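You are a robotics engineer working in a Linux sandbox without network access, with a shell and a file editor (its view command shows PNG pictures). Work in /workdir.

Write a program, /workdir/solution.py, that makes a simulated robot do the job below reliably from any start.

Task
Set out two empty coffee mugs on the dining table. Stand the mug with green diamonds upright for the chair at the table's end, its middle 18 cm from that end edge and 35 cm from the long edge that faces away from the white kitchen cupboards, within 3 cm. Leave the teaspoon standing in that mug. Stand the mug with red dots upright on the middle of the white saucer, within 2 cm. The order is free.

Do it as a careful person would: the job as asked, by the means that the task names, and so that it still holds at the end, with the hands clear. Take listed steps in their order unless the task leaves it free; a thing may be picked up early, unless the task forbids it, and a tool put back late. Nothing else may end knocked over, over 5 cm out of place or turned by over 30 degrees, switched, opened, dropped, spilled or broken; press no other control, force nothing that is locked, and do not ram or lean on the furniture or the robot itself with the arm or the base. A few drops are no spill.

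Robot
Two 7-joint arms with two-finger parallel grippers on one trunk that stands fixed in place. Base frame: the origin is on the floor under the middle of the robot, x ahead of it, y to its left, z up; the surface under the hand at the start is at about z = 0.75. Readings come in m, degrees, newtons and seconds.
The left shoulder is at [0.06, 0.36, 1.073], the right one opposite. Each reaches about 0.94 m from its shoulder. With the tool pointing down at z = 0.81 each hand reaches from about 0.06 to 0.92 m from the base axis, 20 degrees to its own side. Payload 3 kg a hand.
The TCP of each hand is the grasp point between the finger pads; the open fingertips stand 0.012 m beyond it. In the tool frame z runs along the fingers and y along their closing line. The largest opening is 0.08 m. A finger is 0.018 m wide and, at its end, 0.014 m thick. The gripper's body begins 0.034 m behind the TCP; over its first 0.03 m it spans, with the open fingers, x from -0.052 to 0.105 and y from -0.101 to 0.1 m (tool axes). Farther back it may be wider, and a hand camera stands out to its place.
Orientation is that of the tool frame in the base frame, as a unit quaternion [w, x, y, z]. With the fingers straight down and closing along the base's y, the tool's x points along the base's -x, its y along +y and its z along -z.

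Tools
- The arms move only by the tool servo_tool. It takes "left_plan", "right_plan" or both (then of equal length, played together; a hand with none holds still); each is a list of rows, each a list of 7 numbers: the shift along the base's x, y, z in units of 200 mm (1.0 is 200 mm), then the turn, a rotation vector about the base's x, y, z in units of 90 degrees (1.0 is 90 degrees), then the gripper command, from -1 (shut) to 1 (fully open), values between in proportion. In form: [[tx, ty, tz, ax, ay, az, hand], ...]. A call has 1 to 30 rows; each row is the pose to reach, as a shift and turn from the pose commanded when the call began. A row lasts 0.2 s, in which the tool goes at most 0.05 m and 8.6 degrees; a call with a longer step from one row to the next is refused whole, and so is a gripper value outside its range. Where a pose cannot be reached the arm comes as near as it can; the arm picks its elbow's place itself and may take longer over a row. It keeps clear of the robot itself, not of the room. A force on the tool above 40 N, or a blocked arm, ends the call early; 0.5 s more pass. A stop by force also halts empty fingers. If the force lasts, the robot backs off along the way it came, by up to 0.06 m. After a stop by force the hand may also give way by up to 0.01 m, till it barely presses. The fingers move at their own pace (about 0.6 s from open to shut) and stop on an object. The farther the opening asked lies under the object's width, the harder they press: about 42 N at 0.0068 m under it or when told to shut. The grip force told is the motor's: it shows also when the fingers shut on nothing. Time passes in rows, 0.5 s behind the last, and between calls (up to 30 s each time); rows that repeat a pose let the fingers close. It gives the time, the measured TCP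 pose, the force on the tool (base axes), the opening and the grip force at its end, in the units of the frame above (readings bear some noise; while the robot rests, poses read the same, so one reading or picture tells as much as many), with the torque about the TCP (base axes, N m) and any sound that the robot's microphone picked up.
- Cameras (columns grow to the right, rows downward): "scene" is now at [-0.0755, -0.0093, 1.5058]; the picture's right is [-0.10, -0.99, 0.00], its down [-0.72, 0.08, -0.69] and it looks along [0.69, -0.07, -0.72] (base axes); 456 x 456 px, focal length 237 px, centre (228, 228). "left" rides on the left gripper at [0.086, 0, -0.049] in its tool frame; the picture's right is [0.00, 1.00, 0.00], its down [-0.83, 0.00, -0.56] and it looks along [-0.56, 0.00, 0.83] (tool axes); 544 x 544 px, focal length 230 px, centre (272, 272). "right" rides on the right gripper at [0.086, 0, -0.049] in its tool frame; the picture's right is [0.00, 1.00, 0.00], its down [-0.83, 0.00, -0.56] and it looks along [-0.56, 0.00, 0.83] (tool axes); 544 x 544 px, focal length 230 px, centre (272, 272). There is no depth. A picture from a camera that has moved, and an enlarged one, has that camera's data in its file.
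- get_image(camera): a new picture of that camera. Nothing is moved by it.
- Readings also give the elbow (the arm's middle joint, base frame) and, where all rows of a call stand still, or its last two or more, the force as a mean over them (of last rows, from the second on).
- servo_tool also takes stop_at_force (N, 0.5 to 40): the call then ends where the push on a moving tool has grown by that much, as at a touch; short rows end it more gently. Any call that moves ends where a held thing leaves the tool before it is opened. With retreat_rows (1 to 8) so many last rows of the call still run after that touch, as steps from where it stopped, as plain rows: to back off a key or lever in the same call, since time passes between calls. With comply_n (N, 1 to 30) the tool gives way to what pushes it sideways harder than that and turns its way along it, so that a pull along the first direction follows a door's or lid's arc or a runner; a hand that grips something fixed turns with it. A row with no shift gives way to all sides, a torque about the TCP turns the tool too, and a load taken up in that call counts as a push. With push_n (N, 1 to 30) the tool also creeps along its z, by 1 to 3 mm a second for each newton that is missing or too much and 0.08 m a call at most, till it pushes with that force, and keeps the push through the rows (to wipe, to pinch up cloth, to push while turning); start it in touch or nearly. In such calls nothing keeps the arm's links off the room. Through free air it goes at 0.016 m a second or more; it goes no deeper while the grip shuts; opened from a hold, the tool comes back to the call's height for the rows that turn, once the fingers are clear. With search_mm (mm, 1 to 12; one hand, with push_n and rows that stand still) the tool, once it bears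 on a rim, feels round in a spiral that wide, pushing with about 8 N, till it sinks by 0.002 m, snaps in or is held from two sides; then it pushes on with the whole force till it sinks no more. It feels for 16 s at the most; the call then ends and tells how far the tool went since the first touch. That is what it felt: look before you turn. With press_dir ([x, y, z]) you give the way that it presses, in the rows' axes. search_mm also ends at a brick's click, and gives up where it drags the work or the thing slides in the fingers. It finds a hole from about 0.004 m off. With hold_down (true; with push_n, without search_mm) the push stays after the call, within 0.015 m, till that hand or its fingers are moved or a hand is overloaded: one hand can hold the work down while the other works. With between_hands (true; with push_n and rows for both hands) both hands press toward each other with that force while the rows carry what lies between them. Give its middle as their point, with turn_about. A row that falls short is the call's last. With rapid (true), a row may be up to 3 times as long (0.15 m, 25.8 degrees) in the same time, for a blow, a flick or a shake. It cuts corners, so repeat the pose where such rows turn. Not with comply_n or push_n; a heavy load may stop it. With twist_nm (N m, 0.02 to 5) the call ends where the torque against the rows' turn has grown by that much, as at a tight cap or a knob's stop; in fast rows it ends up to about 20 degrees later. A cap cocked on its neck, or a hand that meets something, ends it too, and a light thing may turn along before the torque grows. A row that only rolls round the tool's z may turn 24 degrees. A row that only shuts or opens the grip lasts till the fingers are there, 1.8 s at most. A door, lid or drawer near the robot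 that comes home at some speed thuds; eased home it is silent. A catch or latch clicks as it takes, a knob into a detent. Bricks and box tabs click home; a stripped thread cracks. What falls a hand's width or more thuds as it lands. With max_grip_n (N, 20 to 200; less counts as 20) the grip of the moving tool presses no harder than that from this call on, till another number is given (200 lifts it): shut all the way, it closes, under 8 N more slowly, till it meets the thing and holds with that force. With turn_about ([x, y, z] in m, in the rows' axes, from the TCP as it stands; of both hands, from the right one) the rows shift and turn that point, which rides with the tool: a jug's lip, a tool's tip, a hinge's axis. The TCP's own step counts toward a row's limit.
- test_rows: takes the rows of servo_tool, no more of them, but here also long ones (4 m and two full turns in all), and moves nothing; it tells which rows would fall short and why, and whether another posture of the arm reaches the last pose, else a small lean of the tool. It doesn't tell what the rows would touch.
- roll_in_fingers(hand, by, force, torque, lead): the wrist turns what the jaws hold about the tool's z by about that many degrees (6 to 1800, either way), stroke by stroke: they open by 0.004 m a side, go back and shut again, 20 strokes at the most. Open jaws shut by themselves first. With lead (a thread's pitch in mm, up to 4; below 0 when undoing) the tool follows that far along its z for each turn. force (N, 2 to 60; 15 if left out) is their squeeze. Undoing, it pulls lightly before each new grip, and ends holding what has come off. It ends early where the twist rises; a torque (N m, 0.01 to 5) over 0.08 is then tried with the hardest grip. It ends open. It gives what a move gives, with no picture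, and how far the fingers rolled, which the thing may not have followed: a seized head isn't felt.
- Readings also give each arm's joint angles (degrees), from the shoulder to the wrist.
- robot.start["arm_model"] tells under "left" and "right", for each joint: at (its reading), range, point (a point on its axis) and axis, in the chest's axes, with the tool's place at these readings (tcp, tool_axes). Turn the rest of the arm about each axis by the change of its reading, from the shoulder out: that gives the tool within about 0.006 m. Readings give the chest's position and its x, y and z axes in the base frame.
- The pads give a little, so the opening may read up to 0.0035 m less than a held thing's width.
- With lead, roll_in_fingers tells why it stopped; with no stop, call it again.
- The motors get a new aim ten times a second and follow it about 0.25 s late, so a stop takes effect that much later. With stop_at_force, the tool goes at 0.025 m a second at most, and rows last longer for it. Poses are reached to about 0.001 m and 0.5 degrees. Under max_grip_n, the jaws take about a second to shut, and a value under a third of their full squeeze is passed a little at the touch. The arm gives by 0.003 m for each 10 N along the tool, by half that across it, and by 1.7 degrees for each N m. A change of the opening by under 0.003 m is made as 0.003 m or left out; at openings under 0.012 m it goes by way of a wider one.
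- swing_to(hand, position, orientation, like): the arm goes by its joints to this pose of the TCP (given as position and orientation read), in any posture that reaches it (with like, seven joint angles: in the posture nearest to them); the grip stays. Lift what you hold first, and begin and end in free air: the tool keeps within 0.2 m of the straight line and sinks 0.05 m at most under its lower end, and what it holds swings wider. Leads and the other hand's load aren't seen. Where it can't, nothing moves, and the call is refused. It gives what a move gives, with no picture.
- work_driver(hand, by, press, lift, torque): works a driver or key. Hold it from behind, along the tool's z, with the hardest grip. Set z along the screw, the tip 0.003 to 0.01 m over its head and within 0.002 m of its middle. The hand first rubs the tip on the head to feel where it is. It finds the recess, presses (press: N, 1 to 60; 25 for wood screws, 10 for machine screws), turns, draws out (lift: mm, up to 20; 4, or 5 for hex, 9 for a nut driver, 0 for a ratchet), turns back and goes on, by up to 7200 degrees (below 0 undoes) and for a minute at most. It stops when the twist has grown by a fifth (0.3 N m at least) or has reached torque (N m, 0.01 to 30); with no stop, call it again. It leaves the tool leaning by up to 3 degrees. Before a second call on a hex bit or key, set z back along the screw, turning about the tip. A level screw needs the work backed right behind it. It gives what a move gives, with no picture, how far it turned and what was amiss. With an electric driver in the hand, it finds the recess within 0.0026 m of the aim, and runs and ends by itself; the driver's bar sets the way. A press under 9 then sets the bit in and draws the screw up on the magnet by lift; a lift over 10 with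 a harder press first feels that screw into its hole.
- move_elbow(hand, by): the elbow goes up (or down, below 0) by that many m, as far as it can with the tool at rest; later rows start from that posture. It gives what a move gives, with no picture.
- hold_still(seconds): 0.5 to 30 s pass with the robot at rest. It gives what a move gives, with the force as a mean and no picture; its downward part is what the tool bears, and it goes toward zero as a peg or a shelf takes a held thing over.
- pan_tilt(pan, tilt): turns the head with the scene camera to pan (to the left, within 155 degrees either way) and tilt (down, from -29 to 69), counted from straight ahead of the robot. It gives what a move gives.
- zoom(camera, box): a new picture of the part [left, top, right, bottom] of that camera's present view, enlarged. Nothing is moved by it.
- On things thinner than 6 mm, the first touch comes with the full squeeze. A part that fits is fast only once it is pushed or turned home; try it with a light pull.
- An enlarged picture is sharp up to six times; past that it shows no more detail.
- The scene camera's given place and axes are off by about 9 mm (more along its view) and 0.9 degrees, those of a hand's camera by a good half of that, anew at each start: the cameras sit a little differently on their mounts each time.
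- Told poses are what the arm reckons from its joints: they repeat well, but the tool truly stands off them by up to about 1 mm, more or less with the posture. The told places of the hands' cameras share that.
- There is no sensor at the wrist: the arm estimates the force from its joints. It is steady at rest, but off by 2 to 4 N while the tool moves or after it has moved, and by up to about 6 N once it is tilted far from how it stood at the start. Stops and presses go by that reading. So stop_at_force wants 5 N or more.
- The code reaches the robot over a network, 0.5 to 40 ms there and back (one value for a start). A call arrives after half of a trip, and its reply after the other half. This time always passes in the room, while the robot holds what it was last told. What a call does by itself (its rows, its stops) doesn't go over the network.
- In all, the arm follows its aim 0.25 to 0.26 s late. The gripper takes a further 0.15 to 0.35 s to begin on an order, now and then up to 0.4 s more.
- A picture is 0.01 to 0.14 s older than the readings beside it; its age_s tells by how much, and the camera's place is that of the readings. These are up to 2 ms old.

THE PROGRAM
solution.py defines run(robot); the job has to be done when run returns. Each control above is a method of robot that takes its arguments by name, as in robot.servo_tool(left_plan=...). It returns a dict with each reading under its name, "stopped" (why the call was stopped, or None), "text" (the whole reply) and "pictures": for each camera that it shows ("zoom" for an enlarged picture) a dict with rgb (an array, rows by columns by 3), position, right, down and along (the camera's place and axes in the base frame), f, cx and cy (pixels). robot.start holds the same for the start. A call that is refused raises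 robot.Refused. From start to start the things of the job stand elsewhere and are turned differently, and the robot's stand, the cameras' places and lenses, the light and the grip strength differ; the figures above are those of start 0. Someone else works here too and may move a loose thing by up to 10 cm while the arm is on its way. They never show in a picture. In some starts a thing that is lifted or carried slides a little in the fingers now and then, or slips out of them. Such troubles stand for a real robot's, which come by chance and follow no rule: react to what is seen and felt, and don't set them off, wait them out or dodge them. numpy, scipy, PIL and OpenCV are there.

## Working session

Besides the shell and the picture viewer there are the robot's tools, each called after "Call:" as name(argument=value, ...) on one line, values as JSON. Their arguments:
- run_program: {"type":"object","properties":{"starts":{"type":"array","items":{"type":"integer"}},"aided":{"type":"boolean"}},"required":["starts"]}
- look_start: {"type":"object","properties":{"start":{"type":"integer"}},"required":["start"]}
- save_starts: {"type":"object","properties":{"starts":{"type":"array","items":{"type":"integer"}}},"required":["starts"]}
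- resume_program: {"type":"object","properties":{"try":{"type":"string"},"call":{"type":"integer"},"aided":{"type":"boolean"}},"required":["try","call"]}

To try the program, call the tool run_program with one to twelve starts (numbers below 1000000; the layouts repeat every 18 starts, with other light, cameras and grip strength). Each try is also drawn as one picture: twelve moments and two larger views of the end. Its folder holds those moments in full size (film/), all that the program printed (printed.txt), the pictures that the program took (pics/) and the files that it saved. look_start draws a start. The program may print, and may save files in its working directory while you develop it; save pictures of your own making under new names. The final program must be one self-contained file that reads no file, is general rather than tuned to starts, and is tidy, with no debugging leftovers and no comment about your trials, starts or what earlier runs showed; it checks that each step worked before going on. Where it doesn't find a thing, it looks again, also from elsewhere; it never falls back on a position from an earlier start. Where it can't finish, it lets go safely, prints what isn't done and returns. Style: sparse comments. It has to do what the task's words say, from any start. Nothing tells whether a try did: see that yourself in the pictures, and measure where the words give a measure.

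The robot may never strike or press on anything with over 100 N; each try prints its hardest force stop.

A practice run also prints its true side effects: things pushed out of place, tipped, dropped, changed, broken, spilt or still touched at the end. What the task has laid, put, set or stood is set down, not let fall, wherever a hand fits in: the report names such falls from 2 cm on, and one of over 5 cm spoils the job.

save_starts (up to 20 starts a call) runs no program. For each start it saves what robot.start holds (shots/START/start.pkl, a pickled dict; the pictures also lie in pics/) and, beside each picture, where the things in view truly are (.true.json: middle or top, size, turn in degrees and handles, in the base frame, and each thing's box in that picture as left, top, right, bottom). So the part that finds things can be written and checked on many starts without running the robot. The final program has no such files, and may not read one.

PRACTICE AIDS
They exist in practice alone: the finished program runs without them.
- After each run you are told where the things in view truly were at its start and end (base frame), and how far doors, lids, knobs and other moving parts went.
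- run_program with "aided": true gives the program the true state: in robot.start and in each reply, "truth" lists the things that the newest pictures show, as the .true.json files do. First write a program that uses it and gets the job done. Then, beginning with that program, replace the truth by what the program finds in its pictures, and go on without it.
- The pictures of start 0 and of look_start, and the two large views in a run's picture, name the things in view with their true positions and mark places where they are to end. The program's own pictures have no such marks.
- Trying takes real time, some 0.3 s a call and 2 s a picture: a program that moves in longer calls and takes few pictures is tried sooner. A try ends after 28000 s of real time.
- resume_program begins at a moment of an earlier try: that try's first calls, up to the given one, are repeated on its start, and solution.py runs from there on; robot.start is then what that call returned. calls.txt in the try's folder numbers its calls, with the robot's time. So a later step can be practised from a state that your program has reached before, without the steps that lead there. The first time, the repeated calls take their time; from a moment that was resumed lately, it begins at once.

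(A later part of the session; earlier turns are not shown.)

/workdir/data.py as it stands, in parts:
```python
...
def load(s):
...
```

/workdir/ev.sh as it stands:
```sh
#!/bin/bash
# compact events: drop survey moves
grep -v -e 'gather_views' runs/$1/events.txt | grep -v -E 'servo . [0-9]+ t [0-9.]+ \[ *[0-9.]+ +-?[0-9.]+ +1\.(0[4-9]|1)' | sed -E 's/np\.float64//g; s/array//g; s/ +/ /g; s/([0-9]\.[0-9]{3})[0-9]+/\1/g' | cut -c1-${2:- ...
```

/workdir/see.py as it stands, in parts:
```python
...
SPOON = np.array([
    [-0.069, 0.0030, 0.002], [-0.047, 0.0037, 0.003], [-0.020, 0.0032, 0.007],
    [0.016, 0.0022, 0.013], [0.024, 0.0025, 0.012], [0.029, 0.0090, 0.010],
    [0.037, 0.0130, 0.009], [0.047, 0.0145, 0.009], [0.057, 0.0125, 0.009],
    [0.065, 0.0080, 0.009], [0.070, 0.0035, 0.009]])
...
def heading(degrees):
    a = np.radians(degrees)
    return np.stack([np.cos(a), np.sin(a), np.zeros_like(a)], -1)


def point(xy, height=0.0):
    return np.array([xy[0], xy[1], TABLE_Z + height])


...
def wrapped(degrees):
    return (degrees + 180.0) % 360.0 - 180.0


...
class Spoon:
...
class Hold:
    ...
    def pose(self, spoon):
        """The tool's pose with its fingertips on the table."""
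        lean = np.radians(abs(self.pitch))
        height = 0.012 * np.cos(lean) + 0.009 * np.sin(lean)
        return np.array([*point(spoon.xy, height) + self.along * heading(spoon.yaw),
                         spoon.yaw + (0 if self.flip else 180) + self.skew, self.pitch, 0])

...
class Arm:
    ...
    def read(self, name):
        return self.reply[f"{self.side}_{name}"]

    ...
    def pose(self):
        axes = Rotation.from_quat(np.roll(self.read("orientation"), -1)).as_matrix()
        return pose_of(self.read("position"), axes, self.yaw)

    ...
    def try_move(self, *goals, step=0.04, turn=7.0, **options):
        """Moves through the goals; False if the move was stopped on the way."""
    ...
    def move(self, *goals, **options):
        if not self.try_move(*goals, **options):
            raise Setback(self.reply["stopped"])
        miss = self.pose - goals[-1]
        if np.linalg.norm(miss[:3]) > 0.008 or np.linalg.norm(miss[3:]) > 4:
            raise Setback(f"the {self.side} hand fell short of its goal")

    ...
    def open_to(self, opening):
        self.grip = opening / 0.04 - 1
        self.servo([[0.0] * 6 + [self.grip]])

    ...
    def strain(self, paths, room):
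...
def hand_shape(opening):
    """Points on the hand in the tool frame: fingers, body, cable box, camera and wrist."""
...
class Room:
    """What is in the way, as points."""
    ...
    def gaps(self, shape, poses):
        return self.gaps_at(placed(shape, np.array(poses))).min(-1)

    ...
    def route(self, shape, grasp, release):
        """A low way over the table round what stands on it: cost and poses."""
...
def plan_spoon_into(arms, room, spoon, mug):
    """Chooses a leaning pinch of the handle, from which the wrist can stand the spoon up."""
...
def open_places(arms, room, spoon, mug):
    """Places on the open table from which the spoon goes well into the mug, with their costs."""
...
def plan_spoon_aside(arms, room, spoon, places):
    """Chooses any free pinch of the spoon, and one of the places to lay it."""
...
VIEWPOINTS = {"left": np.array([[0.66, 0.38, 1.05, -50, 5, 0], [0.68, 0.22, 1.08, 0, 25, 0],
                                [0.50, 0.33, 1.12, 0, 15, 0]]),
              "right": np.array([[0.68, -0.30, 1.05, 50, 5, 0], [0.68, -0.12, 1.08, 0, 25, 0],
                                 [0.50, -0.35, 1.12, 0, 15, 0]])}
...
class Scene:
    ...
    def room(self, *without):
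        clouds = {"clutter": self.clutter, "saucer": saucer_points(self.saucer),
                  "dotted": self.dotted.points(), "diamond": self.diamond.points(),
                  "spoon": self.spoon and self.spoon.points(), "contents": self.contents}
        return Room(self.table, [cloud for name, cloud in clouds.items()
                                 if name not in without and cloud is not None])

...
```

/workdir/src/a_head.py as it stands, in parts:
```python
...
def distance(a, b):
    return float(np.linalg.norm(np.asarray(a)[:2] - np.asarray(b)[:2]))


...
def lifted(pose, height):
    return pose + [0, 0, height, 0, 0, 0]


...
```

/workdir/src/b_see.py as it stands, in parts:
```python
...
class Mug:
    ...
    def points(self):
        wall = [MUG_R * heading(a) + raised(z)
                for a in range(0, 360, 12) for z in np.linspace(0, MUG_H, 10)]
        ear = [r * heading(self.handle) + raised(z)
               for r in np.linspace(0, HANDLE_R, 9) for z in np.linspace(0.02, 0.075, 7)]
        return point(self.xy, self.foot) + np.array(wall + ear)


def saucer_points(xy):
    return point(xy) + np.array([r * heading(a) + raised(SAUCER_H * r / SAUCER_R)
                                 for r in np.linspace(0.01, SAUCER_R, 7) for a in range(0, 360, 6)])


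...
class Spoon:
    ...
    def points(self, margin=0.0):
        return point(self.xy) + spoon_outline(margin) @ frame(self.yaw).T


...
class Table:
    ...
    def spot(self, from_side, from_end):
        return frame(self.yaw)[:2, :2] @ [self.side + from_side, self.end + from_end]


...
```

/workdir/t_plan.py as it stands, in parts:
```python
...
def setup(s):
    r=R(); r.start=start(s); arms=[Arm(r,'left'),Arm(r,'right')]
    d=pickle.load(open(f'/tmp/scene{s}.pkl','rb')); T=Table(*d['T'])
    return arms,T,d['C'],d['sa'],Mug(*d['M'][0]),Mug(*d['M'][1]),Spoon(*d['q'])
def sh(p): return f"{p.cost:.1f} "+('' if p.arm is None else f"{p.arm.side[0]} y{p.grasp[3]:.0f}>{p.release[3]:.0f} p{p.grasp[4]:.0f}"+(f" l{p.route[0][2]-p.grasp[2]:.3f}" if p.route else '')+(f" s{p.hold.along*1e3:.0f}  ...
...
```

```bash
cd /workdir && for s in 0 9; do echo == $s; ./ev.sh 012_start$s 175 | awk '/STEP lay/{p=1} /find_saucer/{p=0} p||/plan_spoon|SURVEY|elbow/' | grep -v -e '^look' ; done
```

```text
== 0
SURVEY 6 ['dotted', 'diamond', 'spoon'] lying 0.67 standing None err [ 91. 155.] [-181. -20.]
SURVEY 6 ['dotted', 'diamond', 'spoon'] lying 0.64 standing None err [136. 77.] [-182. -20.]
 elbow l [ 22. -11. -17. 121. -2. 84. 6.] [ 18. -11. -13. 121. -1. 84. 6.] [ 0.501 0.328 1.12 0.257 14.705 -0.198]
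SURVEY 6 ['diamond', 'spoon'] lying 0.69 standing None err [ 2. -2.] [-182. -21.]
plan_spoon_into inf 0.0s
plan_spoon_aside 47.3 right [ 0.747 -0.016 0.765 -107.75 30. 0. ] [ 0.482 -0.132 0.765 100. 30. 0. ] Hold(along=-0.012, pitch=30, flip=True, skew=-32) lift 0.070 via [ 0.615 -
plan_spoon_aside 37.2 left [ 0.747 -0.016 0.764 -123.75 15. 0. ] [ 0.522 -0.188 0.764 -100. 15. 0. ] Hold(along=-0.012, pitch=15, flip=True, skew=-48) lift 0.070 via [ 0.635 -
 elbow l [ 21. -11. -16. 121. -2. 84. 6.] [ 16. -11. -12. 121. -1. 84. 5.] [ 0.501 0.33 1.121 -0.198 14.818 -0.257]
SURVEY 6 ['spoon'] lying 0.65 standing None err [ 2. -2.] [-4. 3.]
plan_spoon_into inf 0.0s
plan_spoon_aside 37.4 left [ 0.748 -0.017 0.764 -125.25 15. 0. ] [ 0.482 -0.228 0.764 -100. 15. 0. ] Hold(along=-0.012, pitch=15, flip=True, skew=-48) lift 0.070 via [ 0.615 -
STEP lay_spoon_aside
 servo l 21 t 165.7 [ 0.749 -0.017 0.864 -124.949 15.065 -0.056] w 0.062 F [0.1, 0.2, 0.7] j [ 31 59 2 57 -19 64 -85] 
fit_spoon (Spoon(xy=([ 0.755, -0.029]), yaw=(283.5)), 0.498) 0.1s
 servo l 8 t 169.1 [ 0.752 -0.018 0.794 -124.942 14.964 -0.109] w 0.062 F [-0.4, 1.0, 1.4] j [ 31 68 2 52 -19 61 -84] 
 servo l 6 t 171.8 [ 0.752 -0.017 0.775 -124.434 14.963 -0.042] w 0.062 F [-0.6, 0.7, 1.4] j [ 31 70 2 50 -19 60 -84] 
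 servo l 6 t 173.5 [ 0.752 -0.018 0.765 -124.489 15.259 0.371] w 0.062 F [-1.3, -0.1, 1.1] j [ 31 71 2 50 -20 59 -83] 
 servo l 1 t 175.2 [ 0.752 -0.018 0.768 -124.603 15.214 0.458] w 0.002 F [-1.5, 1.0, 5.9] j [ 31 71 2 50 -20 59 -83] 
 servo l 3 t 176.4 [ 0.751 -0.018 0.776 -124.14 14.868 -0.316] w 0.002 F [0.0, 0.6, 1.8] j [ 31 70 2 50 -19 61 -83] 
 servo l 3 t 177.6 [ 0.751 -0.017 0.833 -124.675 14.762 -0.181] w 0.001 F [-0.8, 0.1, 0.8] j [ 30 63 2 55 -19 63 -84] 
 servo l 9 t 179.9 [ 0.615 -0.123 0.835 -112.679 15.169 0.441] w 0.001 F [0.3, 1.4, 0.1] j [ 42 54 3 71 -19 62 -59] 
 servo l 9 t 182.0 [ 0.504 -0.211 0.834 -102.083 15.009 -0.282] w 0.001 F [0.0, 0.5, 1.2] j [ 52 55 4 68 -16 69 -40] 
 servo l 21 t 186.8 [ 0.752 -0.017 0.779 -124.108 15.157 0.626] w 0.001 F [-1.5, 1.6, 0.5] j [ 31 69 2 52 -20 59 -83] 
 servo l 13 t 189.3 [ 0.753 -0.017 0.769 -124.614 14.851 0.139] w 0.001 F [-1.3, 0.5, 2.6] j [ 30 71 2 50 -20 60 -84] stopped in row 10 (left hand): the force on the tool chan
 servo l 1 t 190.4 [ 0.753 -0.017 0.769 -124.614 14.851 0.139] w 0.027 F [-1.2, 0.4, 2.3] j [ 30 71 2 50 -20 60 -84] 
SETBACK the left hand fell short of its goal
 servo l 10 t 193.0 [ 0.752 -0.017 0.999 -124.594 14.803 -0.014] w 0.027 F [-1.7, 0.9, 0.0] j [ 30 54 4 48 -18 79 -88] 
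 elbow l [ 17. -11. -13. 121. -1. 85. 6.] [ 17. -11. -13. 121. -1. 85. 6.] [ 0.5 0.33 1.121 0.552 15.4 0.19 ]
SURVEY 6 ['spoon'] lying 0.61 standing None err [ 1. -2.] [-3. 4.]
plan_spoon_into inf 0.0s
plan_spoon_aside 34.8 right [ 0.753 -0.022 0.764 46.75 -12. 0. ] [ 0.562 -0.172 0.764 -80. -12. 0. ] Hold(along=-0.012, pitch=-12, flip=False, skew=-32) lift 0.035 via [ 0.684
STEP lay_spoon_aside
 servo r 15 t 224.0 [ 0.754 -0.022 0.865 46.691 -12.031 0.06 ] w 0.043 F [1.0, 0.2, 0.4] j [ 24 49 2 79 5 41 -25] 
fit_spoon (Spoon(xy=([ 0.754, -0.037]), yaw=(257.25)), 0.479) 0.1s
 servo r 8 t 227.5 [ 0.756 -0.026 0.793 45.207 -11.776 0.198] w 0.043 F [1.9, -1.4, 2.2] j [ 24 56 2 76 5 36 -24] 
fit_spoon (Spoon(xy=([ 0.754, -0.041]), yaw=(263.25)), 0.403) 0.0s
 servo r 6 t 230.3 [ 0.755 -0.029 0.776 51.446 -12.069 -0.337] w 0.043 F [0.9, -1.0, 1.2] j [ 22 58 4 76 4 35 -31] 
 servo r 6 t 232.0 [ 0.755 -0.029 0.765 50.989 -11.805 0.221] w 0.043 F [1.3, 0.2, 0.1] j [ 22 60 4 75 4 35 -30] 
 servo r 1 t 233.5 [ 0.755 -0.029 0.765 50.984 -11.907 0.172] w 0.002 F [0.7, 0.1, 0.6] j [ 22 60 4 75 4 35 -30] 
 servo r 3 t 234.8 [ 0.755 -0.029 0.778 51.457 -12.118 -0.235] w 0.002 F [-0.9, -0.6, -0.3] j [ 22 58 4 76 4 35 -31] 
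 servo r 2 t 235.8 [ 0.755 -0.029 0.8 51.499 -11.806 0.169] w 0.002 F [1.8, -1.0, -1.5] j [ 22 55 4 77 4 37 -31] 
 servo r 6 t 237.7 [ 0.684 -0.013 0.798 21.232 -12.408 0.128] w 0.002 F [1.8, -0.6, 1.2] j [37 46 -9 96 9 26 3] 
 servo r 17 t 241.6 [ 0.562 -0.171 0.799 -79.707 -11.913 0.069] w 0.002 F [0.9, 0.0, 0.9] j [ 68 37 -43 126 26 32 88] 
 servo r 3 t 242.7 [ 0.562 -0.172 0.775 -80.22 -11.887 -0.04 ] w 0.002 F [0.5, -1.5, 3.1] j [ 66 40 -40 125 28 30 88] 
 servo r 6 t 244.4 [ 0.562 -0.171 0.765 -80.22 -11.887 -0.04 ] w 0.002 F [-1.1, -1.3, 0.5] j [ 65 41 -38 125 28 29 87] 
 servo r 1 t 245.6 [ 0.562 -0.171 0.765 -80.22 -11.887 -0.04 ] w 0.028 F [-1.0, -1.0, 1.0] j [ 65 41 -38 125 28 29 87] 
 elbow l [ 20. -12. -16. 122. -2. 84. 5.] [ 15. -11. -11. 122. -1. 84. 5.] [ 0.5 0.33 1.12 -0.326 14.704 -0.158]
 servo r 10 t 249.0 [ 0.562 -0.171 1. -80.124 -11.821 0.038] w 0.028 F [0.6, 0.0, 1.6] j [ 93 12 -71 124 0 54 102] 
 elbow r [ 87. -44. -67. 119. -32. 96. 32.] [ 2. -11. -1. 122. -0. 84. 1.] [ 0.501 -0.351 1.12 0.158 14.819 -0.326]
SURVEY 6 ['spoon'] lying 0.67 standing None err [2. 0.] [-3. 3.]
plan_spoon_into 3.9 right [ 0.567 -0.186 0.765 -54. 24. 0. ] [ 0.732 -0.142 0.855 120. -52. 0. ] Hold(along=-0.027, pitch=24, flip=False, skew=0.0) 0.3s
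plan_spoon_aside 16.9 left [ 0.559 -0.174 0.762 -54. 0. 0. ] [ 0.482 -0.212 0.762 -80. 0. 0. ] Hold(along=-0.012, pitch=0, flip=False, skew=0) lift 0.035 via [ 0.52 -0.193] 1.
 elbow l [ 19. -11. -14. 121. -1. 85. 5.] [ 19. -11. -14. 121. -1. 85. 5.] [ 0.5 0.331 1.119 0.273 15.288 -0.31 ]
 elbow r [-29. -13. 28. 121. 5. 85. -4.] [ 1. -11. 0. 122. 0. 84. 1.] [ 0.499 -0.349 1.119 0.257 14.819 -0.198]
SURVEY 6 [] lying 0.4 standing 0.66 err [ 1. -0.] [-4. 3.]
 elbow l [ 22. -11. -17. 121. -2. 85. 6.] [ 16. -11. -12. 121. -1. 85. 5.] [ 0.502 0.329 1.12 -0.197 15.174 -0.257]
== 9
SURVEY 6 ['dotted', 'diamond', 'spoon'] lying 0.66 standing None err [135. 218.] [-119. 91.]
SURVEY 6 ['dotted', 'diamond', 'spoon'] lying 0.66 standing None err [ 58. 266.] [-119. 91.]
 elbow l [ 16. -11. -11. 121. -1. 85. 5.] [ 2. -11. 2. 121. 1. 85. 3.] [ 0.501 0.329 1.121 -0.061 15.174 0.454]
SURVEY 6 ['diamond', 'spoon'] lying 0.66 standing None err [ 3. -4.] [-119. 91.]
plan_spoon_into inf 0.2s
plan_spoon_aside inf 0.4s
plan_spoon_aside inf 0.4s
SURVEY 6 ['spoon'] lying 0.66 standing None err [ 3. -4.] [-3. -4.]
plan_spoon_into inf 0.2s
plan_spoon_aside inf 0.4s
SURVEY 12 ['spoon'] lying 0.72 standing None err [ 6. -8.] [-2. -4.]
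plan_spoon_into inf 0.2s
plan_spoon_aside 44.3 right [ 0.81 -0.041 0.764 -89. 15. 0. ] [ 0.527 -0.203 0.764 80. 15. 0. ] Hold(along=-0.038, pitch=15, flip=False, skew=16) lift 0.070 via [ 0.668 -0.122
STEP lay_spoon_aside
 servo r 16 t 187.6 [ 0.81 -0.041 0.864 -89.154 14.955 -0.216] w 0.034 F [-1.6, -0.1, -0.5] j [ 26 67 -13 44 29 66 99] 
fit_spoon (Spoon(xy=([0.818, 0.003]), yaw=(76.5)), 0.654) 0.1s
 servo r 8 t 191.1 [ 0.809 -0.034 0.795 -87.59 14.947 0.316] w 0.034 F [-0.1, 0.6, 1.4] j [ 25 76 -11 38 28 63 98] 
fit_spoon (Spoon(xy=([0.819, 0.003]), yaw=(76.5)), 0.563) 0.1s
 servo r 6 t 193.9 [ 0.809 -0.035 0.775 -87.537 15.036 -0.084] w 0.034 F [-0.3, -1.8, 1.8] j [ 24 83 -10 28 27 66 100] 
 servo r 6 t 195.8 [ 0.808 -0.036 0.765 -87.548 15.114 -0.002] w 0.034 F [-0.7, -1.9, 0.9] j [ 19 84 5 28 11 64 103] 
 servo r 1 t 197.1 [ 0.808 -0.036 0.765 -87.548 14.954 -0.005] w 0.001 F [-0.9, -1.9, 0.9] j [ 19 84 5 28 11 64 103] 
 servo r 3 t 198.3 [ 0.81 -0.034 0.779 -87.648 15.122 0.149] w 0.001 F [-0.7, -1.0, 0.3] j [ 19 84 5 25 10 66 104] 
 servo r 3 t 199.6 [ 0.811 -0.034 0.835 -87.166 15.12 0.213] w 0.001 F [-1.0, -1.2, 1.7] j [ 18 72 8 40 8 64 104] 
 servo r 14 t 201.1 [ 0.772 -0.058 0.833 -64.504 15.122 -0.164] w 0.0 F [0.1, -0.5, 1.9] j [13 61 11 59 6 62 81] stopped in row 4 (right hand): the held thing left the tool; t
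 servo r 1 t 202.2 [ 0.772 -0.058 0.833 -64.504 15.122 -0.164] w 0.028 F [0.5, -0.5, 1.7] j [13 61 11 59 6 62 81] 
SETBACK stopped in row 4 (right hand): the held thing left the tool; the commanded pose is now the measured one
 elbow l [ 17. -11. -12. 121. -1. 85. 5.] [ 2. -11. 1. 121. 1. 85. 3.] [ 0.501 0.33 1.119 0.015 15.061 -0.114]
 servo r 7 t 205.2 [ 0.771 -0.058 1. -64.504 15.122 -0.164] w 0.028 F [-1.1, -2.4, 0.2] j [14 51 11 52 7 79 84] 
SURVEY 6 ['spoon'] lying 0.67 standing None err [ 4. -4.] [-3. -4.]
plan_spoon_into inf 0.0s
plan_spoon_aside 23.3 right [ 0.783 -0.05 0.764 55. -12. 0. ] [ 0.569 -0.088 0.764 140. -12. 0. ] Hold(along=-0.012, pitch=-12, flip=True, skew=-32) lift 0.035 via [ 0.676 -0.
STEP lay_spoon_aside
 servo r 15 t 232.2 [ 0.782 -0.05 0.865 54.807 -11.907 -0.226] w 0.044 F [-1.0, -0.6, 1.8] j [ 11 53 16 72 -9 46 -30] 
fit_spoon (Spoon(xy=([ 0.785, -0.03 ]), yaw=(86.25)), 0.552) 0.0s
 servo r 8 t 235.6 [ 0.784 -0.042 0.793 54.222 -12.427 0.087] w 0.044 F [-0.2, -1.3, 1.3] j [ 12 62 15 68 -9 41 -29] 
 servo r 6 t 238.3 [ 0.785 -0.042 0.775 54.308 -11.961 -0.072] w 0.044 F [-0.5, -1.3, 2.6] j [ 13 64 15 66 -10 41 -29] 
 servo r 6 t 240.0 [ 0.784 -0.042 0.765 54.308 -11.961 -0.072] w 0.044 F [-1.8, -1.2, 1.7] j [ 13 65 14 66 -10 40 -29] 
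 servo r 1 t 241.5 [ 0.784 -0.042 0.765 54.181 -11.703 0.201] w 0.001 F [-1.0, -0.1, 1.2] j [ 13 66 15 65 -10 41 -29] 
 servo r 3 t 242.6 [ 0.785 -0.042 0.779 54.291 -12.01 -0.225] w 0.001 F [-0.6, -0.1, 0.1] j [ 13 64 15 67 -10 41 -29] 
 servo r 1 t 243.5 [ 0.783 -0.042 0.798 54.222 -11.917 0.092] w 0.001 F [-1.3, -0.9, 0.4] j [ 13 61 15 68 -9 42 -29] 
 servo r 8 t 245.6 [ 0.677 -0.069 0.799 97.434 -12.131 0.107] w 0.001 F [0.6, -0.6, 0.6] j [ -2 48 28 97 -15 37 -68] 
 servo r 8 t 247.7 [ 0.57 -0.088 0.799 139.983 -12.139 -0.103] w 0.001 F [1.3, -1.0, -0.1] j [ -13 41 39 116 -23 39 -102] 
 servo r 3 t 248.8 [ 0.568 -0.088 0.775 139.876 -12.134 -0.092] w 0.001 F [-0.1, -1.9, 0.7] j [ -12 44 37 115 -24 37 -101] 
 servo r 6 t 250.5 [ 0.57 -0.087 0.765 139.812 -11.613 0.338] w 0.001 F [-0.7, -1.4, 3.8] j [ -10 45 36 114 -25 36 -100] 
 servo r 1 t 251.6 [ 0.57 -0.087 0.764 139.812 -11.613 0.338] w 0.027 F [0.0, -2.0, 2.5] j [ -10 45 36 114 -26 36 -100] 
 servo r 10 t 254.2 [ 0.569 -0.088 1.001 139.812 -11.613 0.338] w 0.027 F [0.6, -1.0, 0.4] j [ -25 19 54 113 -6 60 -109] 
 elbow r [-54. -18. 50. 121. 12. 86. -10.] [ 1. -11. -0. 122. 0. 84. 1.] [ 0.5 -0.349 1.12 0.312 14.704 0.271]
SURVEY 6 ['spoon'] lying 0.68 standing None err [ 3. -4.] [-3. -4.]
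plan_spoon_into 0.3 right [ 0.581 -0.098 0.765 -15.75 30. 0. ] [ 0.818 -0.198 0.856 -40. -46. 0. ] Hold(along=-0.027, pitch=30, flip=False, skew=0.0) 0.4s
 elbow l [ 11. -11. -8. 122. -0. 84. 4.] [ 11. -11. -8. 122. -0. 84. 4.] [ 0.5 0.331 1.12 0.158 14.705 -0.326]
 elbow r [ 16. -12. -14. 122. -2. 84. 3.] [ 4. -11. -3. 122. -0. 84. 1.] [ 0.499 -0.35 1.119 0.454 14.705 0.059]
SURVEY 6 [] lying 0.4 standing 0.67 err [ 5. -8.] [-3. -4.]
 elbow l [ 15. -11. -11. 121. -1. 84. 5.] [ 4. -11. -1. 121. 1. 84. 3.] [ 0.501 0.331 1.119 -0.069 14.932 -0.356]
```

```bash
cd /workdir && cat > t_br.py <<'E'
from t_plan import *
for s in map(int,sys.argv[1:]):
    arms,T,C,sa,dia,dot,sp=setup(s); goal=T.spot(.35,.18)
    dot2=Mug(sa,dot.handle,SAUCER_FLOOR); fixed=[C,dot2.points(),saucer_points(sa)]; dia2=Mug(goal,dia.handle)
    pl=open_places(arms,Room(T,fixed),sp,dia2); room=Room(T,fixed+[dia2.points()])
    c=plan_spoon_into(arms,Room(T,fixed),sp,dia2)
    d=plan_spoon_aside(arms,room,sp,pl)
    x=''
    if d.arm:
        x=f"gap {room.gaps(hand_shape(d.hold.opening),[d.grasp])[0]*1e3:.0f} strain {d.arm.strain(np.array([[lifted(d.grasp,.2),d.grasp]]),room)[0]:.1f} all {d.arm.strain(np.array([[lifted(d.grasp,.2),d.grasp,d.release]]),room)[0]:.1f} route {room.route(d.shape,d.grasp,d.release)[0]:.1f}"
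    print(s,'spoon',sp.xy,round(sp.yaw),'glass d',round(distance(sp.xy,load(s)[1]['glass']),3),'into',sh(c),'| place',round(pl[0][1],1),pl[0][0].xy,pl[0][0].yaw,'| aside',sh(d),x,flush=True)
E
python3 t_br.py $(seq 0 17)
```

```text
0 spoon [ 0.75 -0.03] 284 glass d 0.109 into inf  | place 19.0 [ 0.48 -0.24] 100.0 | aside 41.0 l y56>-80 p-22 l0.070 s-25 k-48 gap 10 strain 0.6 all 1.3 route 9.1
1 spoon [ 0.68 -0.08] 326 glass d 0.169 into 9.2 r y146>120 p18 s-27 k0.0 | place 14.3 [ 0.48 -0.32] 260.0 | aside 16.0 r y146>80 p15 l0.035 s-12 k0 gap 30 strain 0.0 all 0.4 route 0.0
2 spoon [0.67 0.03] 315 glass d 0.181 into 10.3 r y135>100 p18 s-27 k0.0 | place 16.2 [0.64 0.08] 100.0 | aside 17.0 r y135>80 p0 l0.035 s-12 k0 gap 35 strain 0.0 all 0.3 route 0.0
3 spoon [ 0.77 -0.08] 79 glass d 0.09 into inf  | place 16.7 [ 0.56 -0.24] 260.0 | aside 29.2 r y-85>-80 p15 l0.035 s-12 k16 gap 9 strain 0.1 all 0.7 route 3.1
4 spoon [ 0.74 -0.05] 95 glass d 0.109 into inf  | place 16.5 [ 0.56 -0.24] 260.0 | aside 24.5 r y143>140 p30 l0.035 s-12 k48F gap 20 strain 0.0 all 0.7 route 0.5
5 spoon [ 0.65 -0.05] 284 glass d 0.156 into 0.1 r y104>100 p30 s-27 k0.0 | place 14.7 [ 0.6  -0.08] 260.0 | aside 15.9 r y120>80 p15 l0.035 s-12 k16 gap 35 strain 0.0 all 0.0 route 0.0
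6 spoon [0.67 0.1 ] 294 glass d 0.155 into inf r y114>120 p18 s-27 k0.0 | place 14.6 [ 0.52 -0.12] 260.0 | aside 16.2 l y-66>-100 p0 l0.035 s-12 k0F gap 26 strain 0.0 all 0.0 route 0.0
7 spoon [0.74 0.06] 271 glass d 0.161 into inf  | place 16.8 [ 0.68 -0.08] 260.0 | aside 18.8 l y-89>-100 p0 l0.035 s-25 k0F gap 27 strain 0.0 all 0.0 route 0.2
8 spoon [ 0.62 -0.05] 81 glass d 0.181 into 9.5 l y-99>-80 p18 s-27 k0.0 | place 9.9 [ 0.44 -0.28] 260.0 | aside 15.5 l y-99>-80 p0 l0.035 s-12 k0 gap 35 strain 0.0 all 0.0 route 0.0
9 spoon [ 0.82 -0.01] 76 glass d 0.084 into inf  | place 17.5 [ 0.56 -0.08] 140.0 | aside 50.7 r y-88>40 p15 l0.070 s-38 k16 gap 10 strain 6.0 all 6.0 route 11.5
10 spoon [ 0.78 -0.08] 271 glass d 0.117 into inf  | place 9.9 [ 0.52 -0.32] 260.0 | aside 14.6 r y123>80 p15 l0.035 s-12 k32 gap 21 strain 0.1 all 0.1 route 0.5
11 spoon [ 0.7  -0.11] 180 glass d 0.174 into inf  | place 16.4 [ 0.52 -0.24] 180.0 | aside 20.2 l y-32>0 p-12 l0.035 s-12 k-32 gap 31 strain 0.0 all 0.0 route 1.5
12 spoon [ 0.79 -0.  ] 98 glass d 0.114 into inf  | place 15.6 [ 0.52 -0.28] 260.0 | aside 21.9 l y-66>-80 p-22 l0.035 s-12 k16 gap 19 strain 0.0 all 0.1 route 0.4
13 spoon [0.7 0.1] 86 glass d 0.128 into inf  | place 15.7 [ 0.52 -0.2 ] 260.0 | aside 27.3 l y-46>0 p-12 l0.035 s-38 k48 gap 15 strain 0.1 all 1.5 route 1.1
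14 spoon [0.7  0.09] 226 glass d 0.192 into inf  | place 16.1 [ 0.64 -0.04] 260.0 | aside 17.0 r y46>80 p-12 l0.035 s-12 k0 gap 35 strain 0.0 all 0.0 route 0.0
15 spoon [ 0.76 -0.11] 172 glass d 0.147 into inf  | place 11.9 [ 0.52 -0.32] 260.0 | aside 16.3 r y156>-100 p15 l0.035 s-12 k-16F gap 31 strain 0.0 all 0.4 route 0.4
16 spoon [ 0.72 -0.04] 73 glass d 0.138 into 7.9 r y-107>80 p30 s-27 k0.0 | place 13.4 [ 0.48 -0.32] 260.0 | aside 17.8 l y41>-100 p-22 l0.035 s-12 k-32F gap 35 strain 0.0 all 0.2 route 0.0
17 spoon [0.69 0.06] 50 glass d 0.188 into 4.9 r y230>100 p18 s-27 k0.0 | place 15.8 [0.6  0.04] 180.0 | aside 16.4 l y-130>-80 p0 l0.035 s-12 k0 gap 35 strain 0.0 all 0.0 route 0.0
```

```bash
cd /workdir && cp solution.py /tmp/sol_v12.py && cat see.py > solution.py && cat >> solution.py <<'E'

def run(robot):
    np.set_printoptions(precision=3, suppress=True, linewidth=200)
    arm = Arm(robot, "right"); left=Arm(robot,"left"); left.try_move(VIEWPOINTS["left"][-1])
    def truth():
        r = robot.get_image(camera="right")
        t = [x for x in r["truth"] if x["name"] == "teaspoon"][0]
        return Spoon(np.array(t["centre"][:2]), t["yaw"]), t
    arm.move(np.array([0.66, 0.0, 1.0, 0, 0, 0])); arm.open_to(0.0)
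    for along, yaw, pitch, push, d, turn in [(0.047, 0, 0, 5, [-0.05, -0.03], 0), (0.0, 0, 0, 5, [0.05, 0.03], 30), (-0.03, 40, -15, 5, [-0.05, -0.03], -30),
                                        (0.047, 40, -20, 5, [0.05, 0.03], 30), (0.0, 90, 15, 3, [-0.05, -0.03], -30)]:
        sp, t = truth()
        lean = np.radians(abs(pitch))
        h = np.interp(along, SPOON[:, 0], SPOON[:, 2]) + 0.012*np.cos(lean) + 0.009*np.sin(lean)
        tip = 0.012*np.sin(np.radians(pitch)) - 0.009*np.sign(pitch)*np.cos(lean)
        g = np.array([*point(sp.xy, h) + along*heading(sp.yaw) + tip*heading(yaw), yaw, pitch, 0])
        arm.move(lifted(g, 0.1), lifted(g, 0.012))
        arm.try_move(lifted(g, -0.006), step=0.0015, stop_at_force=6)
        z0 = arm.pose[2]-g[2]; f0=arm.read("ft_force")
        goal = arm.pose + [*d, 0, turn, 0, 0]
        ok = arm.try_move(goal, step=0.008, turn=4, push_n=push, press_dir=[0,0,-1])
        z1 = arm.pose[2]-g[2]; f1=arm.read("ft_force"); st=arm.reply["stopped"]
        arm.try_move(lifted(arm.pose, 0.12), step=0.02)
        s2, t2 = truth()
        moved = (s2.xy + along*heading(s2.yaw)[:2]) - (sp.xy + along*heading(sp.yaw)[:2])
        print(along, yaw, pitch, push, 'z', round(z0,4), round(z1,4), f0, f1, 'moved', moved, d, 'turn', wrapped(s2.yaw-sp.yaw), turn, t2['tilt'], t2['centre'][2], st)
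E
```

```text
(no output)
```

Call:
run_program(starts=[2], aided=true)

```text
start 2: the program ran to its end; ended at 48 s after 33 calls; force stops 0; side effects: none; picture: runs/013_start2/film.png
truly, at the start (base frame, m): diamond mug middle [0.525, -0.129, 0.794], turned 0.0 degrees; east half dining table top top [0.96, 0.35, 0.75], turned -90.0 degrees; teaspoon middle [0.67, 0.029, 0.757], turned -46.0 degrees; dotted mug middle [0.687, 0.243, 0.794], turned 90.0 degrees; saucer middle [0.478, 0.092, 0.761], turned 41.0 degrees; kitchen scale tare button middle [0.814, 0.145, 0.769], slid to -0.0 (shut 0.0, open 0.002); drinking glass middle [0.75, 0.5, 0.795], turned -90.0 degrees
truly, at the end (base frame, m): diamond mug middle [0.525, -0.129, 0.794], turned 0.0 degrees; east half dining table top top [0.96, 0.35, 0.75], turned -90.0 degrees; teaspoon middle [0.615, -0.036, 0.757], turned -34.0 degrees; dotted mug middle [0.687, 0.243, 0.794], turned 90.0 degrees; saucer middle [0.478, 0.092, 0.761], turned 41.0 degrees; drinking glass middle [0.85, 0.02, 0.795], turned -90.0 degrees; kitchen scale tare button middle [0.814, 0.145, 0.769], slid to -0.0 (shut 0.0, open 0.002); cardamom bun middle [0.939, -0.177, 0.775]; kitchen scale middle [0.9, 0.2, 0.759], turned -90.0 degrees; bun basket middle [0.98, -0.2, 0.774], turned -90.0 degrees; cardamom bun middle [0.978, -0.244, 0.774]; cardamom bun middle [1.019, -0.178, 0.775]; soda bottle middle [1.056, -0.012, 0.873], turned -100.0 degrees
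truly, parts that move: kitchen scale tare button slides from 0 (shut) to 2 (open) mm: -0 at the start, -0 to -0 on the way, -0 at the end; soda maker head slides from 0 (shut) to 52 (open) mm: 0.2 at the start, 0.2 to 0.2 on the way, 0.2 at the end
0.047 0 0 5 z 0.0011 0.0008 [1.2, -0.4, 2.7] [3.1, 0.4, 4.7] moved [-0.051 -0.03 ] [-0.05, -0.03] turn 0.0 0 5 0.757 None
0.0 0 0 5 z 0.0022 0.0013 [0.3, 0.7, 1.8] [-1.6, -1.4, 5.7] moved [0.05  0.029] [0.05, 0.03] turn 28.0 30 13 0.757 None
-0.03 40 -15 5 z 0.0021 -0.0014 [0.9, 0.4, -1.5] [2.0, 2.6, 4.6] moved [-0.043 -0.026] [-0.05, -0.03] turn -20.0 -30 18 0.757 None
0.047 40 -20 5 z -0.0032 -0.0034 [0.7, 1.0, -0.5] [-0.6, 1.0, 5.4] moved [0.052 0.027] [0.05, 0.03] turn 33.0 30 18 0.757 None
0.0 90 15 3 z 0.0018 0.0019 [1.0, 0.3, 2.8] [0.8, 0.6, 3.9] moved [-0.048 -0.031] [-0.05, -0.03] turn -29.0 -30 18 0.757 None
```

```bash
cd /workdir && ls && wc -l src/*.py debug_tail.py && cat src/a_head.py src/c_move.py
```

```text
base.py
build.sh
data.py
debug_tail.py
dump.py
ev.sh
lv.py
mont.py
pics
runs
see.py
shots
solution.py
src
start0
t_br.py
t_cl.py
t_edge.py
t_gap.py
t_h.py
t_h2.py
t_hold.py
t_mask.py
t_plan.py
t_see.py
t_sp.py
t_sp2.py
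t_st.py
t_tab.py
t_w.py
t_w2.py
   89 src/a_head.py
  513 src/b_see.py
  129 src/c_move.py
  205 src/d_plan.py
  266 src/e_job.py
   66 debug_tail.py
 1268 total
"""Sets out two mugs and a teaspoon on the dining table.

The hand cameras survey the table before every step; the next step follows from what they show.
A pose is [x, y, z, yaw, pitch, roll] in metres and degrees, with zero angles for fingers down.
"""
from contextlib import contextmanager, suppress
from dataclasses import dataclass, replace
from itertools import product

import cv2
import numpy as np
from scipy import ndimage
from scipy.optimize import least_squares
from scipy.spatial import cKDTree
from scipy.spatial.transform import Rotation

TABLE_Z = 0.75
FROM_END, FROM_SIDE = 0.18, 0.35
MUG_R, MUG_H, MUG_WALL, MUG_FLOOR, HANDLE_R = 0.040, 0.088, 0.005, 0.009, 0.072
SAUCER_R, SAUCER_H, SAUCER_FLOOR = 0.070, 0.020, 0.008
# The teaspoon from handle end to tip: place along it, half width, height when it lies.
SPOON = np.array([
    [-0.069, 0.0030, 0.002], [-0.047, 0.0037, 0.003], [-0.020, 0.0032, 0.007],
    [0.016, 0.0022, 0.013], [0.024, 0.0025, 0.012], [0.029, 0.0090, 0.010],
    [0.037, 0.0130, 0.009], [0.047, 0.0145, 0.009], [0.057, 0.0125, 0.009],
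    [0.065, 0.0080, 0.009], [0.070, 0.0035, 0.009]])
FINGERS_DOWN = np.diag([-1.0, 1.0, -1.0])
OFF_CENTRE = 0.005  # a mug with its handle has its middle a little off its axis


class Setback(Exception):
    """A step did not work out; the table has to be surveyed again."""


class Impasse(Setback):
    """Nothing can be done with what the survey shows."""


def heading(degrees):
    a = np.radians(degrees)
    return np.stack([np.cos(a), np.sin(a), np.zeros_like(a)], -1)


def point(xy, height=0.0):
    return np.array([xy[0], xy[1], TABLE_Z + height])


def raised(height):
    return np.array([0.0, 0.0, height])


def distance(a, b):
    return float(np.linalg.norm(np.asarray(a)[:2] - np.asarray(b)[:2]))


def wrapped(degrees):
    return (degrees + 180.0) % 360.0 - 180.0


def lattice(*axes):
    return np.stack(np.meshgrid(*axes, indexing="ij"), -1).reshape(-1, len(axes))


def frame(yaw, pitch=0.0, roll=0.0):
    angles = np.stack(np.broadcast_arrays(yaw, roll, pitch), -1)
    return Rotation.from_euler("ZXY", angles, degrees=True).as_matrix()


def tool_axes(pose):
    return frame(*pose.T[3:]) @ FINGERS_DOWN


def pose_of(position, axes, near_yaw):
    yaw, roll, pitch = Rotation.from_matrix(axes @ FINGERS_DOWN).as_euler("ZXY", degrees=True)
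    return np.array([*position, near_yaw + wrapped(yaw - near_yaw), pitch, roll])


def lifted(pose, height):
    return pose + [0, 0, height, 0, 0, 0]


def placed(points, pose):
    return pose[..., None, :3] + points @ np.swapaxes(tool_axes(pose), -1, -2)


def in_tool(points, pose):
    return (points - pose[:3]) @ tool_axes(pose)




# ---------------------------------------------------------------- moving

def between(poses, step, turn=7.0):
    """Poses from the second to the last, filled in so that no stride is longer than these."""
    filled = []
    for a, b in zip(poses, poses[1:]):
        count = max(np.linalg.norm((b - a)[:3]) / step, np.linalg.norm((b - a)[3:]) / turn, 1)
        filled.extend(np.linspace(a, b, int(np.ceil(count)) + 1)[1:])
    return np.array(filled)


class Arm:
    def __init__(self, robot, side):
        self.robot, self.side, self.reply = robot, side, robot.start
        self.outward = 1 if side == "left" else -1
        self.grip, self.yaw, self.mount, self.failed_grasps = 1.0, 0.0, None, []
        model, chest = robot.start["arm_model"][side], np.array(robot.start["chest axes"])
        self.rest, self.limits = np.array(model["at"]), np.array(model["range"])
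        self.pivots = robot.start["chest position"] + np.array(model["point"]) @ chest
        self.hinges = np.array(model["axis"]) @ chest
        self.first_pose = self.pose

    def read(self, name):
        return self.reply[f"{self.side}_{name}"]

    @property
    def pose(self):
        axes = Rotation.from_quat(np.roll(self.read("orientation"), -1)).as_matrix()
        return pose_of(self.read("position"), axes, self.yaw)

    @property
    def width(self):
        return self.read("gripper_width")

    def unwound(self, pose):
        """The same pose with its yaw in the span that this wrist can turn through."""
        middle = -66 * self.outward
        return np.r_[pose[:3], middle + wrapped(pose[3] - middle), pose[4:]]

    def servo(self, rows, **options):
        try:
            self.reply = self.robot.servo_tool(**{f"{self.side}_plan": rows}, **options)
        except self.robot.Refused as refusal:
            self.reply = {**self.reply, "stopped": str(refusal)}

    def try_move(self, *goals, step=0.04, turn=7.0, **options):
        """Moves through the goals; False if the move was stopped on the way."""
        poses = between([self.pose, *goals], step, turn)
        for part in np.array_split(poses, -(-len(poses) // 22)):
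            start = self.pose
            turns = Rotation.from_matrix(tool_axes(part) @ tool_axes(start).T).as_rotvec(degrees=True)
            rows = np.c_[(part[:, :3] - start[:3]) / 0.2, turns / 90, np.full(len(part), self.grip)]
            self.servo(rows.tolist(), **options)
            self.yaw = self.pose[3]
            if self.reply["stopped"]:
                return False
        return True

    def move(self, *goals, **options):
        if not self.try_move(*goals, **options):
            raise Setback(self.reply["stopped"])
        miss = self.pose - goals[-1]
        if np.linalg.norm(miss[:3]) > 0.008 or np.linalg.norm(miss[3:]) > 4:
            raise Setback(f"the {self.side} hand fell short of its goal")

    def feel_down(self, goal):
        """Sinks slowly past the goal until something bears; gives the height left to the goal."""
        self.try_move(lifted(goal, -0.004), step=0.0015, stop_at_force=6)
        return self.pose[2] - goal[2]

    def open_to(self, opening):
        self.grip = opening / 0.04 - 1
        self.servo([[0.0] * 6 + [self.grip]])

    def tidy_elbow(self):
        """Brings a stray elbow back up, with the tool where it is."""
        if abs(self.read("joint angles")[2] - self.rest[2]) > 15:
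            with suppress(self.robot.Refused):
                self.reply = self.robot.swing_to(
                    hand=self.side, position=self.read("position"),
                    orientation=self.read("orientation"), like=self.rest.tolist())

    def look(self):
        picture = self.robot.get_image(camera=self.side)["pictures"][self.side]
        return View(picture, self.pose, self.width, np.zeros(6) if self.mount is None else self.mount)

    def kinematics(self, joints):
        """Tool position and axes, Jacobian and wrist position for each row of joint angles."""
        turn, shift = np.tile(np.eye(3), (len(joints), 1, 1)), np.zeros((len(joints), 3))
        hinges, pivots = [], []
        for k in range(7):
            hinges.append(turn @ self.hinges[k])
            pivots.append(turn @ self.pivots[k] + shift)
            angles = np.radians(joints[:, k:k + 1] - self.rest[k])
            turn = Rotation.from_rotvec(hinges[k] * angles).as_matrix() @ turn
            shift = pivots[k] - turn @ self.pivots[k]
        tcp = turn @ self.first_pose[:3] + shift
        jacobian = np.stack([np.c_[np.cross(h, tcp - p), 0.3 * h] for h, p in zip(hinges, pivots)], -1)
        return tcp, turn @ tool_axes(self.first_pose), jacobian, pivots[5]

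    def strain(self, paths, room):
        """Follows paths [path, goal, 6] in the model; costs limits, haste and straight joints."""
        joints = np.tile(self.read("joint angles"), (len(paths), 1))
        paths = np.concatenate([np.tile(self.pose, (len(paths), 1, 1)), paths], 1)
        cost = np.zeros(len(paths))
        for a, b in zip(paths.swapaxes(0, 1), paths.swapaxes(0, 1)[1:]):
            span = np.maximum(np.linalg.norm((b - a)[:, :3], axis=1) / 0.04,
                              np.linalg.norm((b - a)[:, 3:], axis=1) / 7)
            count = int(min(span.max(), 16)) + 1
            for goal in np.linspace(a, b, count + 1)[1:]:
                before, goal_axes = joints, tool_axes(goal)
                for _ in range(3):
                    tcp, axes, jacobian, wrist = self.kinematics(joints)
                    twist = Rotation.from_matrix(goal_axes @ axes.swapaxes(1, 2)).as_rotvec()
                    error = np.c_[goal[:, :3] - tcp, 0.3 * twist]
                    damped = jacobian @ jacobian.swapaxes(1, 2) + 1e-4 * np.eye(6)
                    change = jacobian.swapaxes(1, 2) @ np.linalg.solve(damped, error[..., None])
                    joints = joints + np.clip(np.degrees(change[..., 0]), -30, 30)
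                margin = np.minimum(joints - self.limits[:, 0], self.limits[:, 1] - joints).min(1)
                haste = np.abs(joints - before).max(1) / np.maximum(span / count, 0.3)
                now = ((np.maximum(25 - margin, 0) / 10) ** 2 + (np.maximum(haste - 15, 0) / 8) ** 2
                       + (np.maximum(60 - joints[:, 3], 0) / 12) ** 2
                       + (np.maximum(25 - np.abs(joints[:, 5]), 0) / 6) ** 2
                       + crowding(room.gaps_at(wrist, 0.075)))
                cost = np.maximum(cost, now)
                cost[(margin < 3) | (np.linalg.norm(error, axis=1) > 0.003)] = np.inf
        return cost
```

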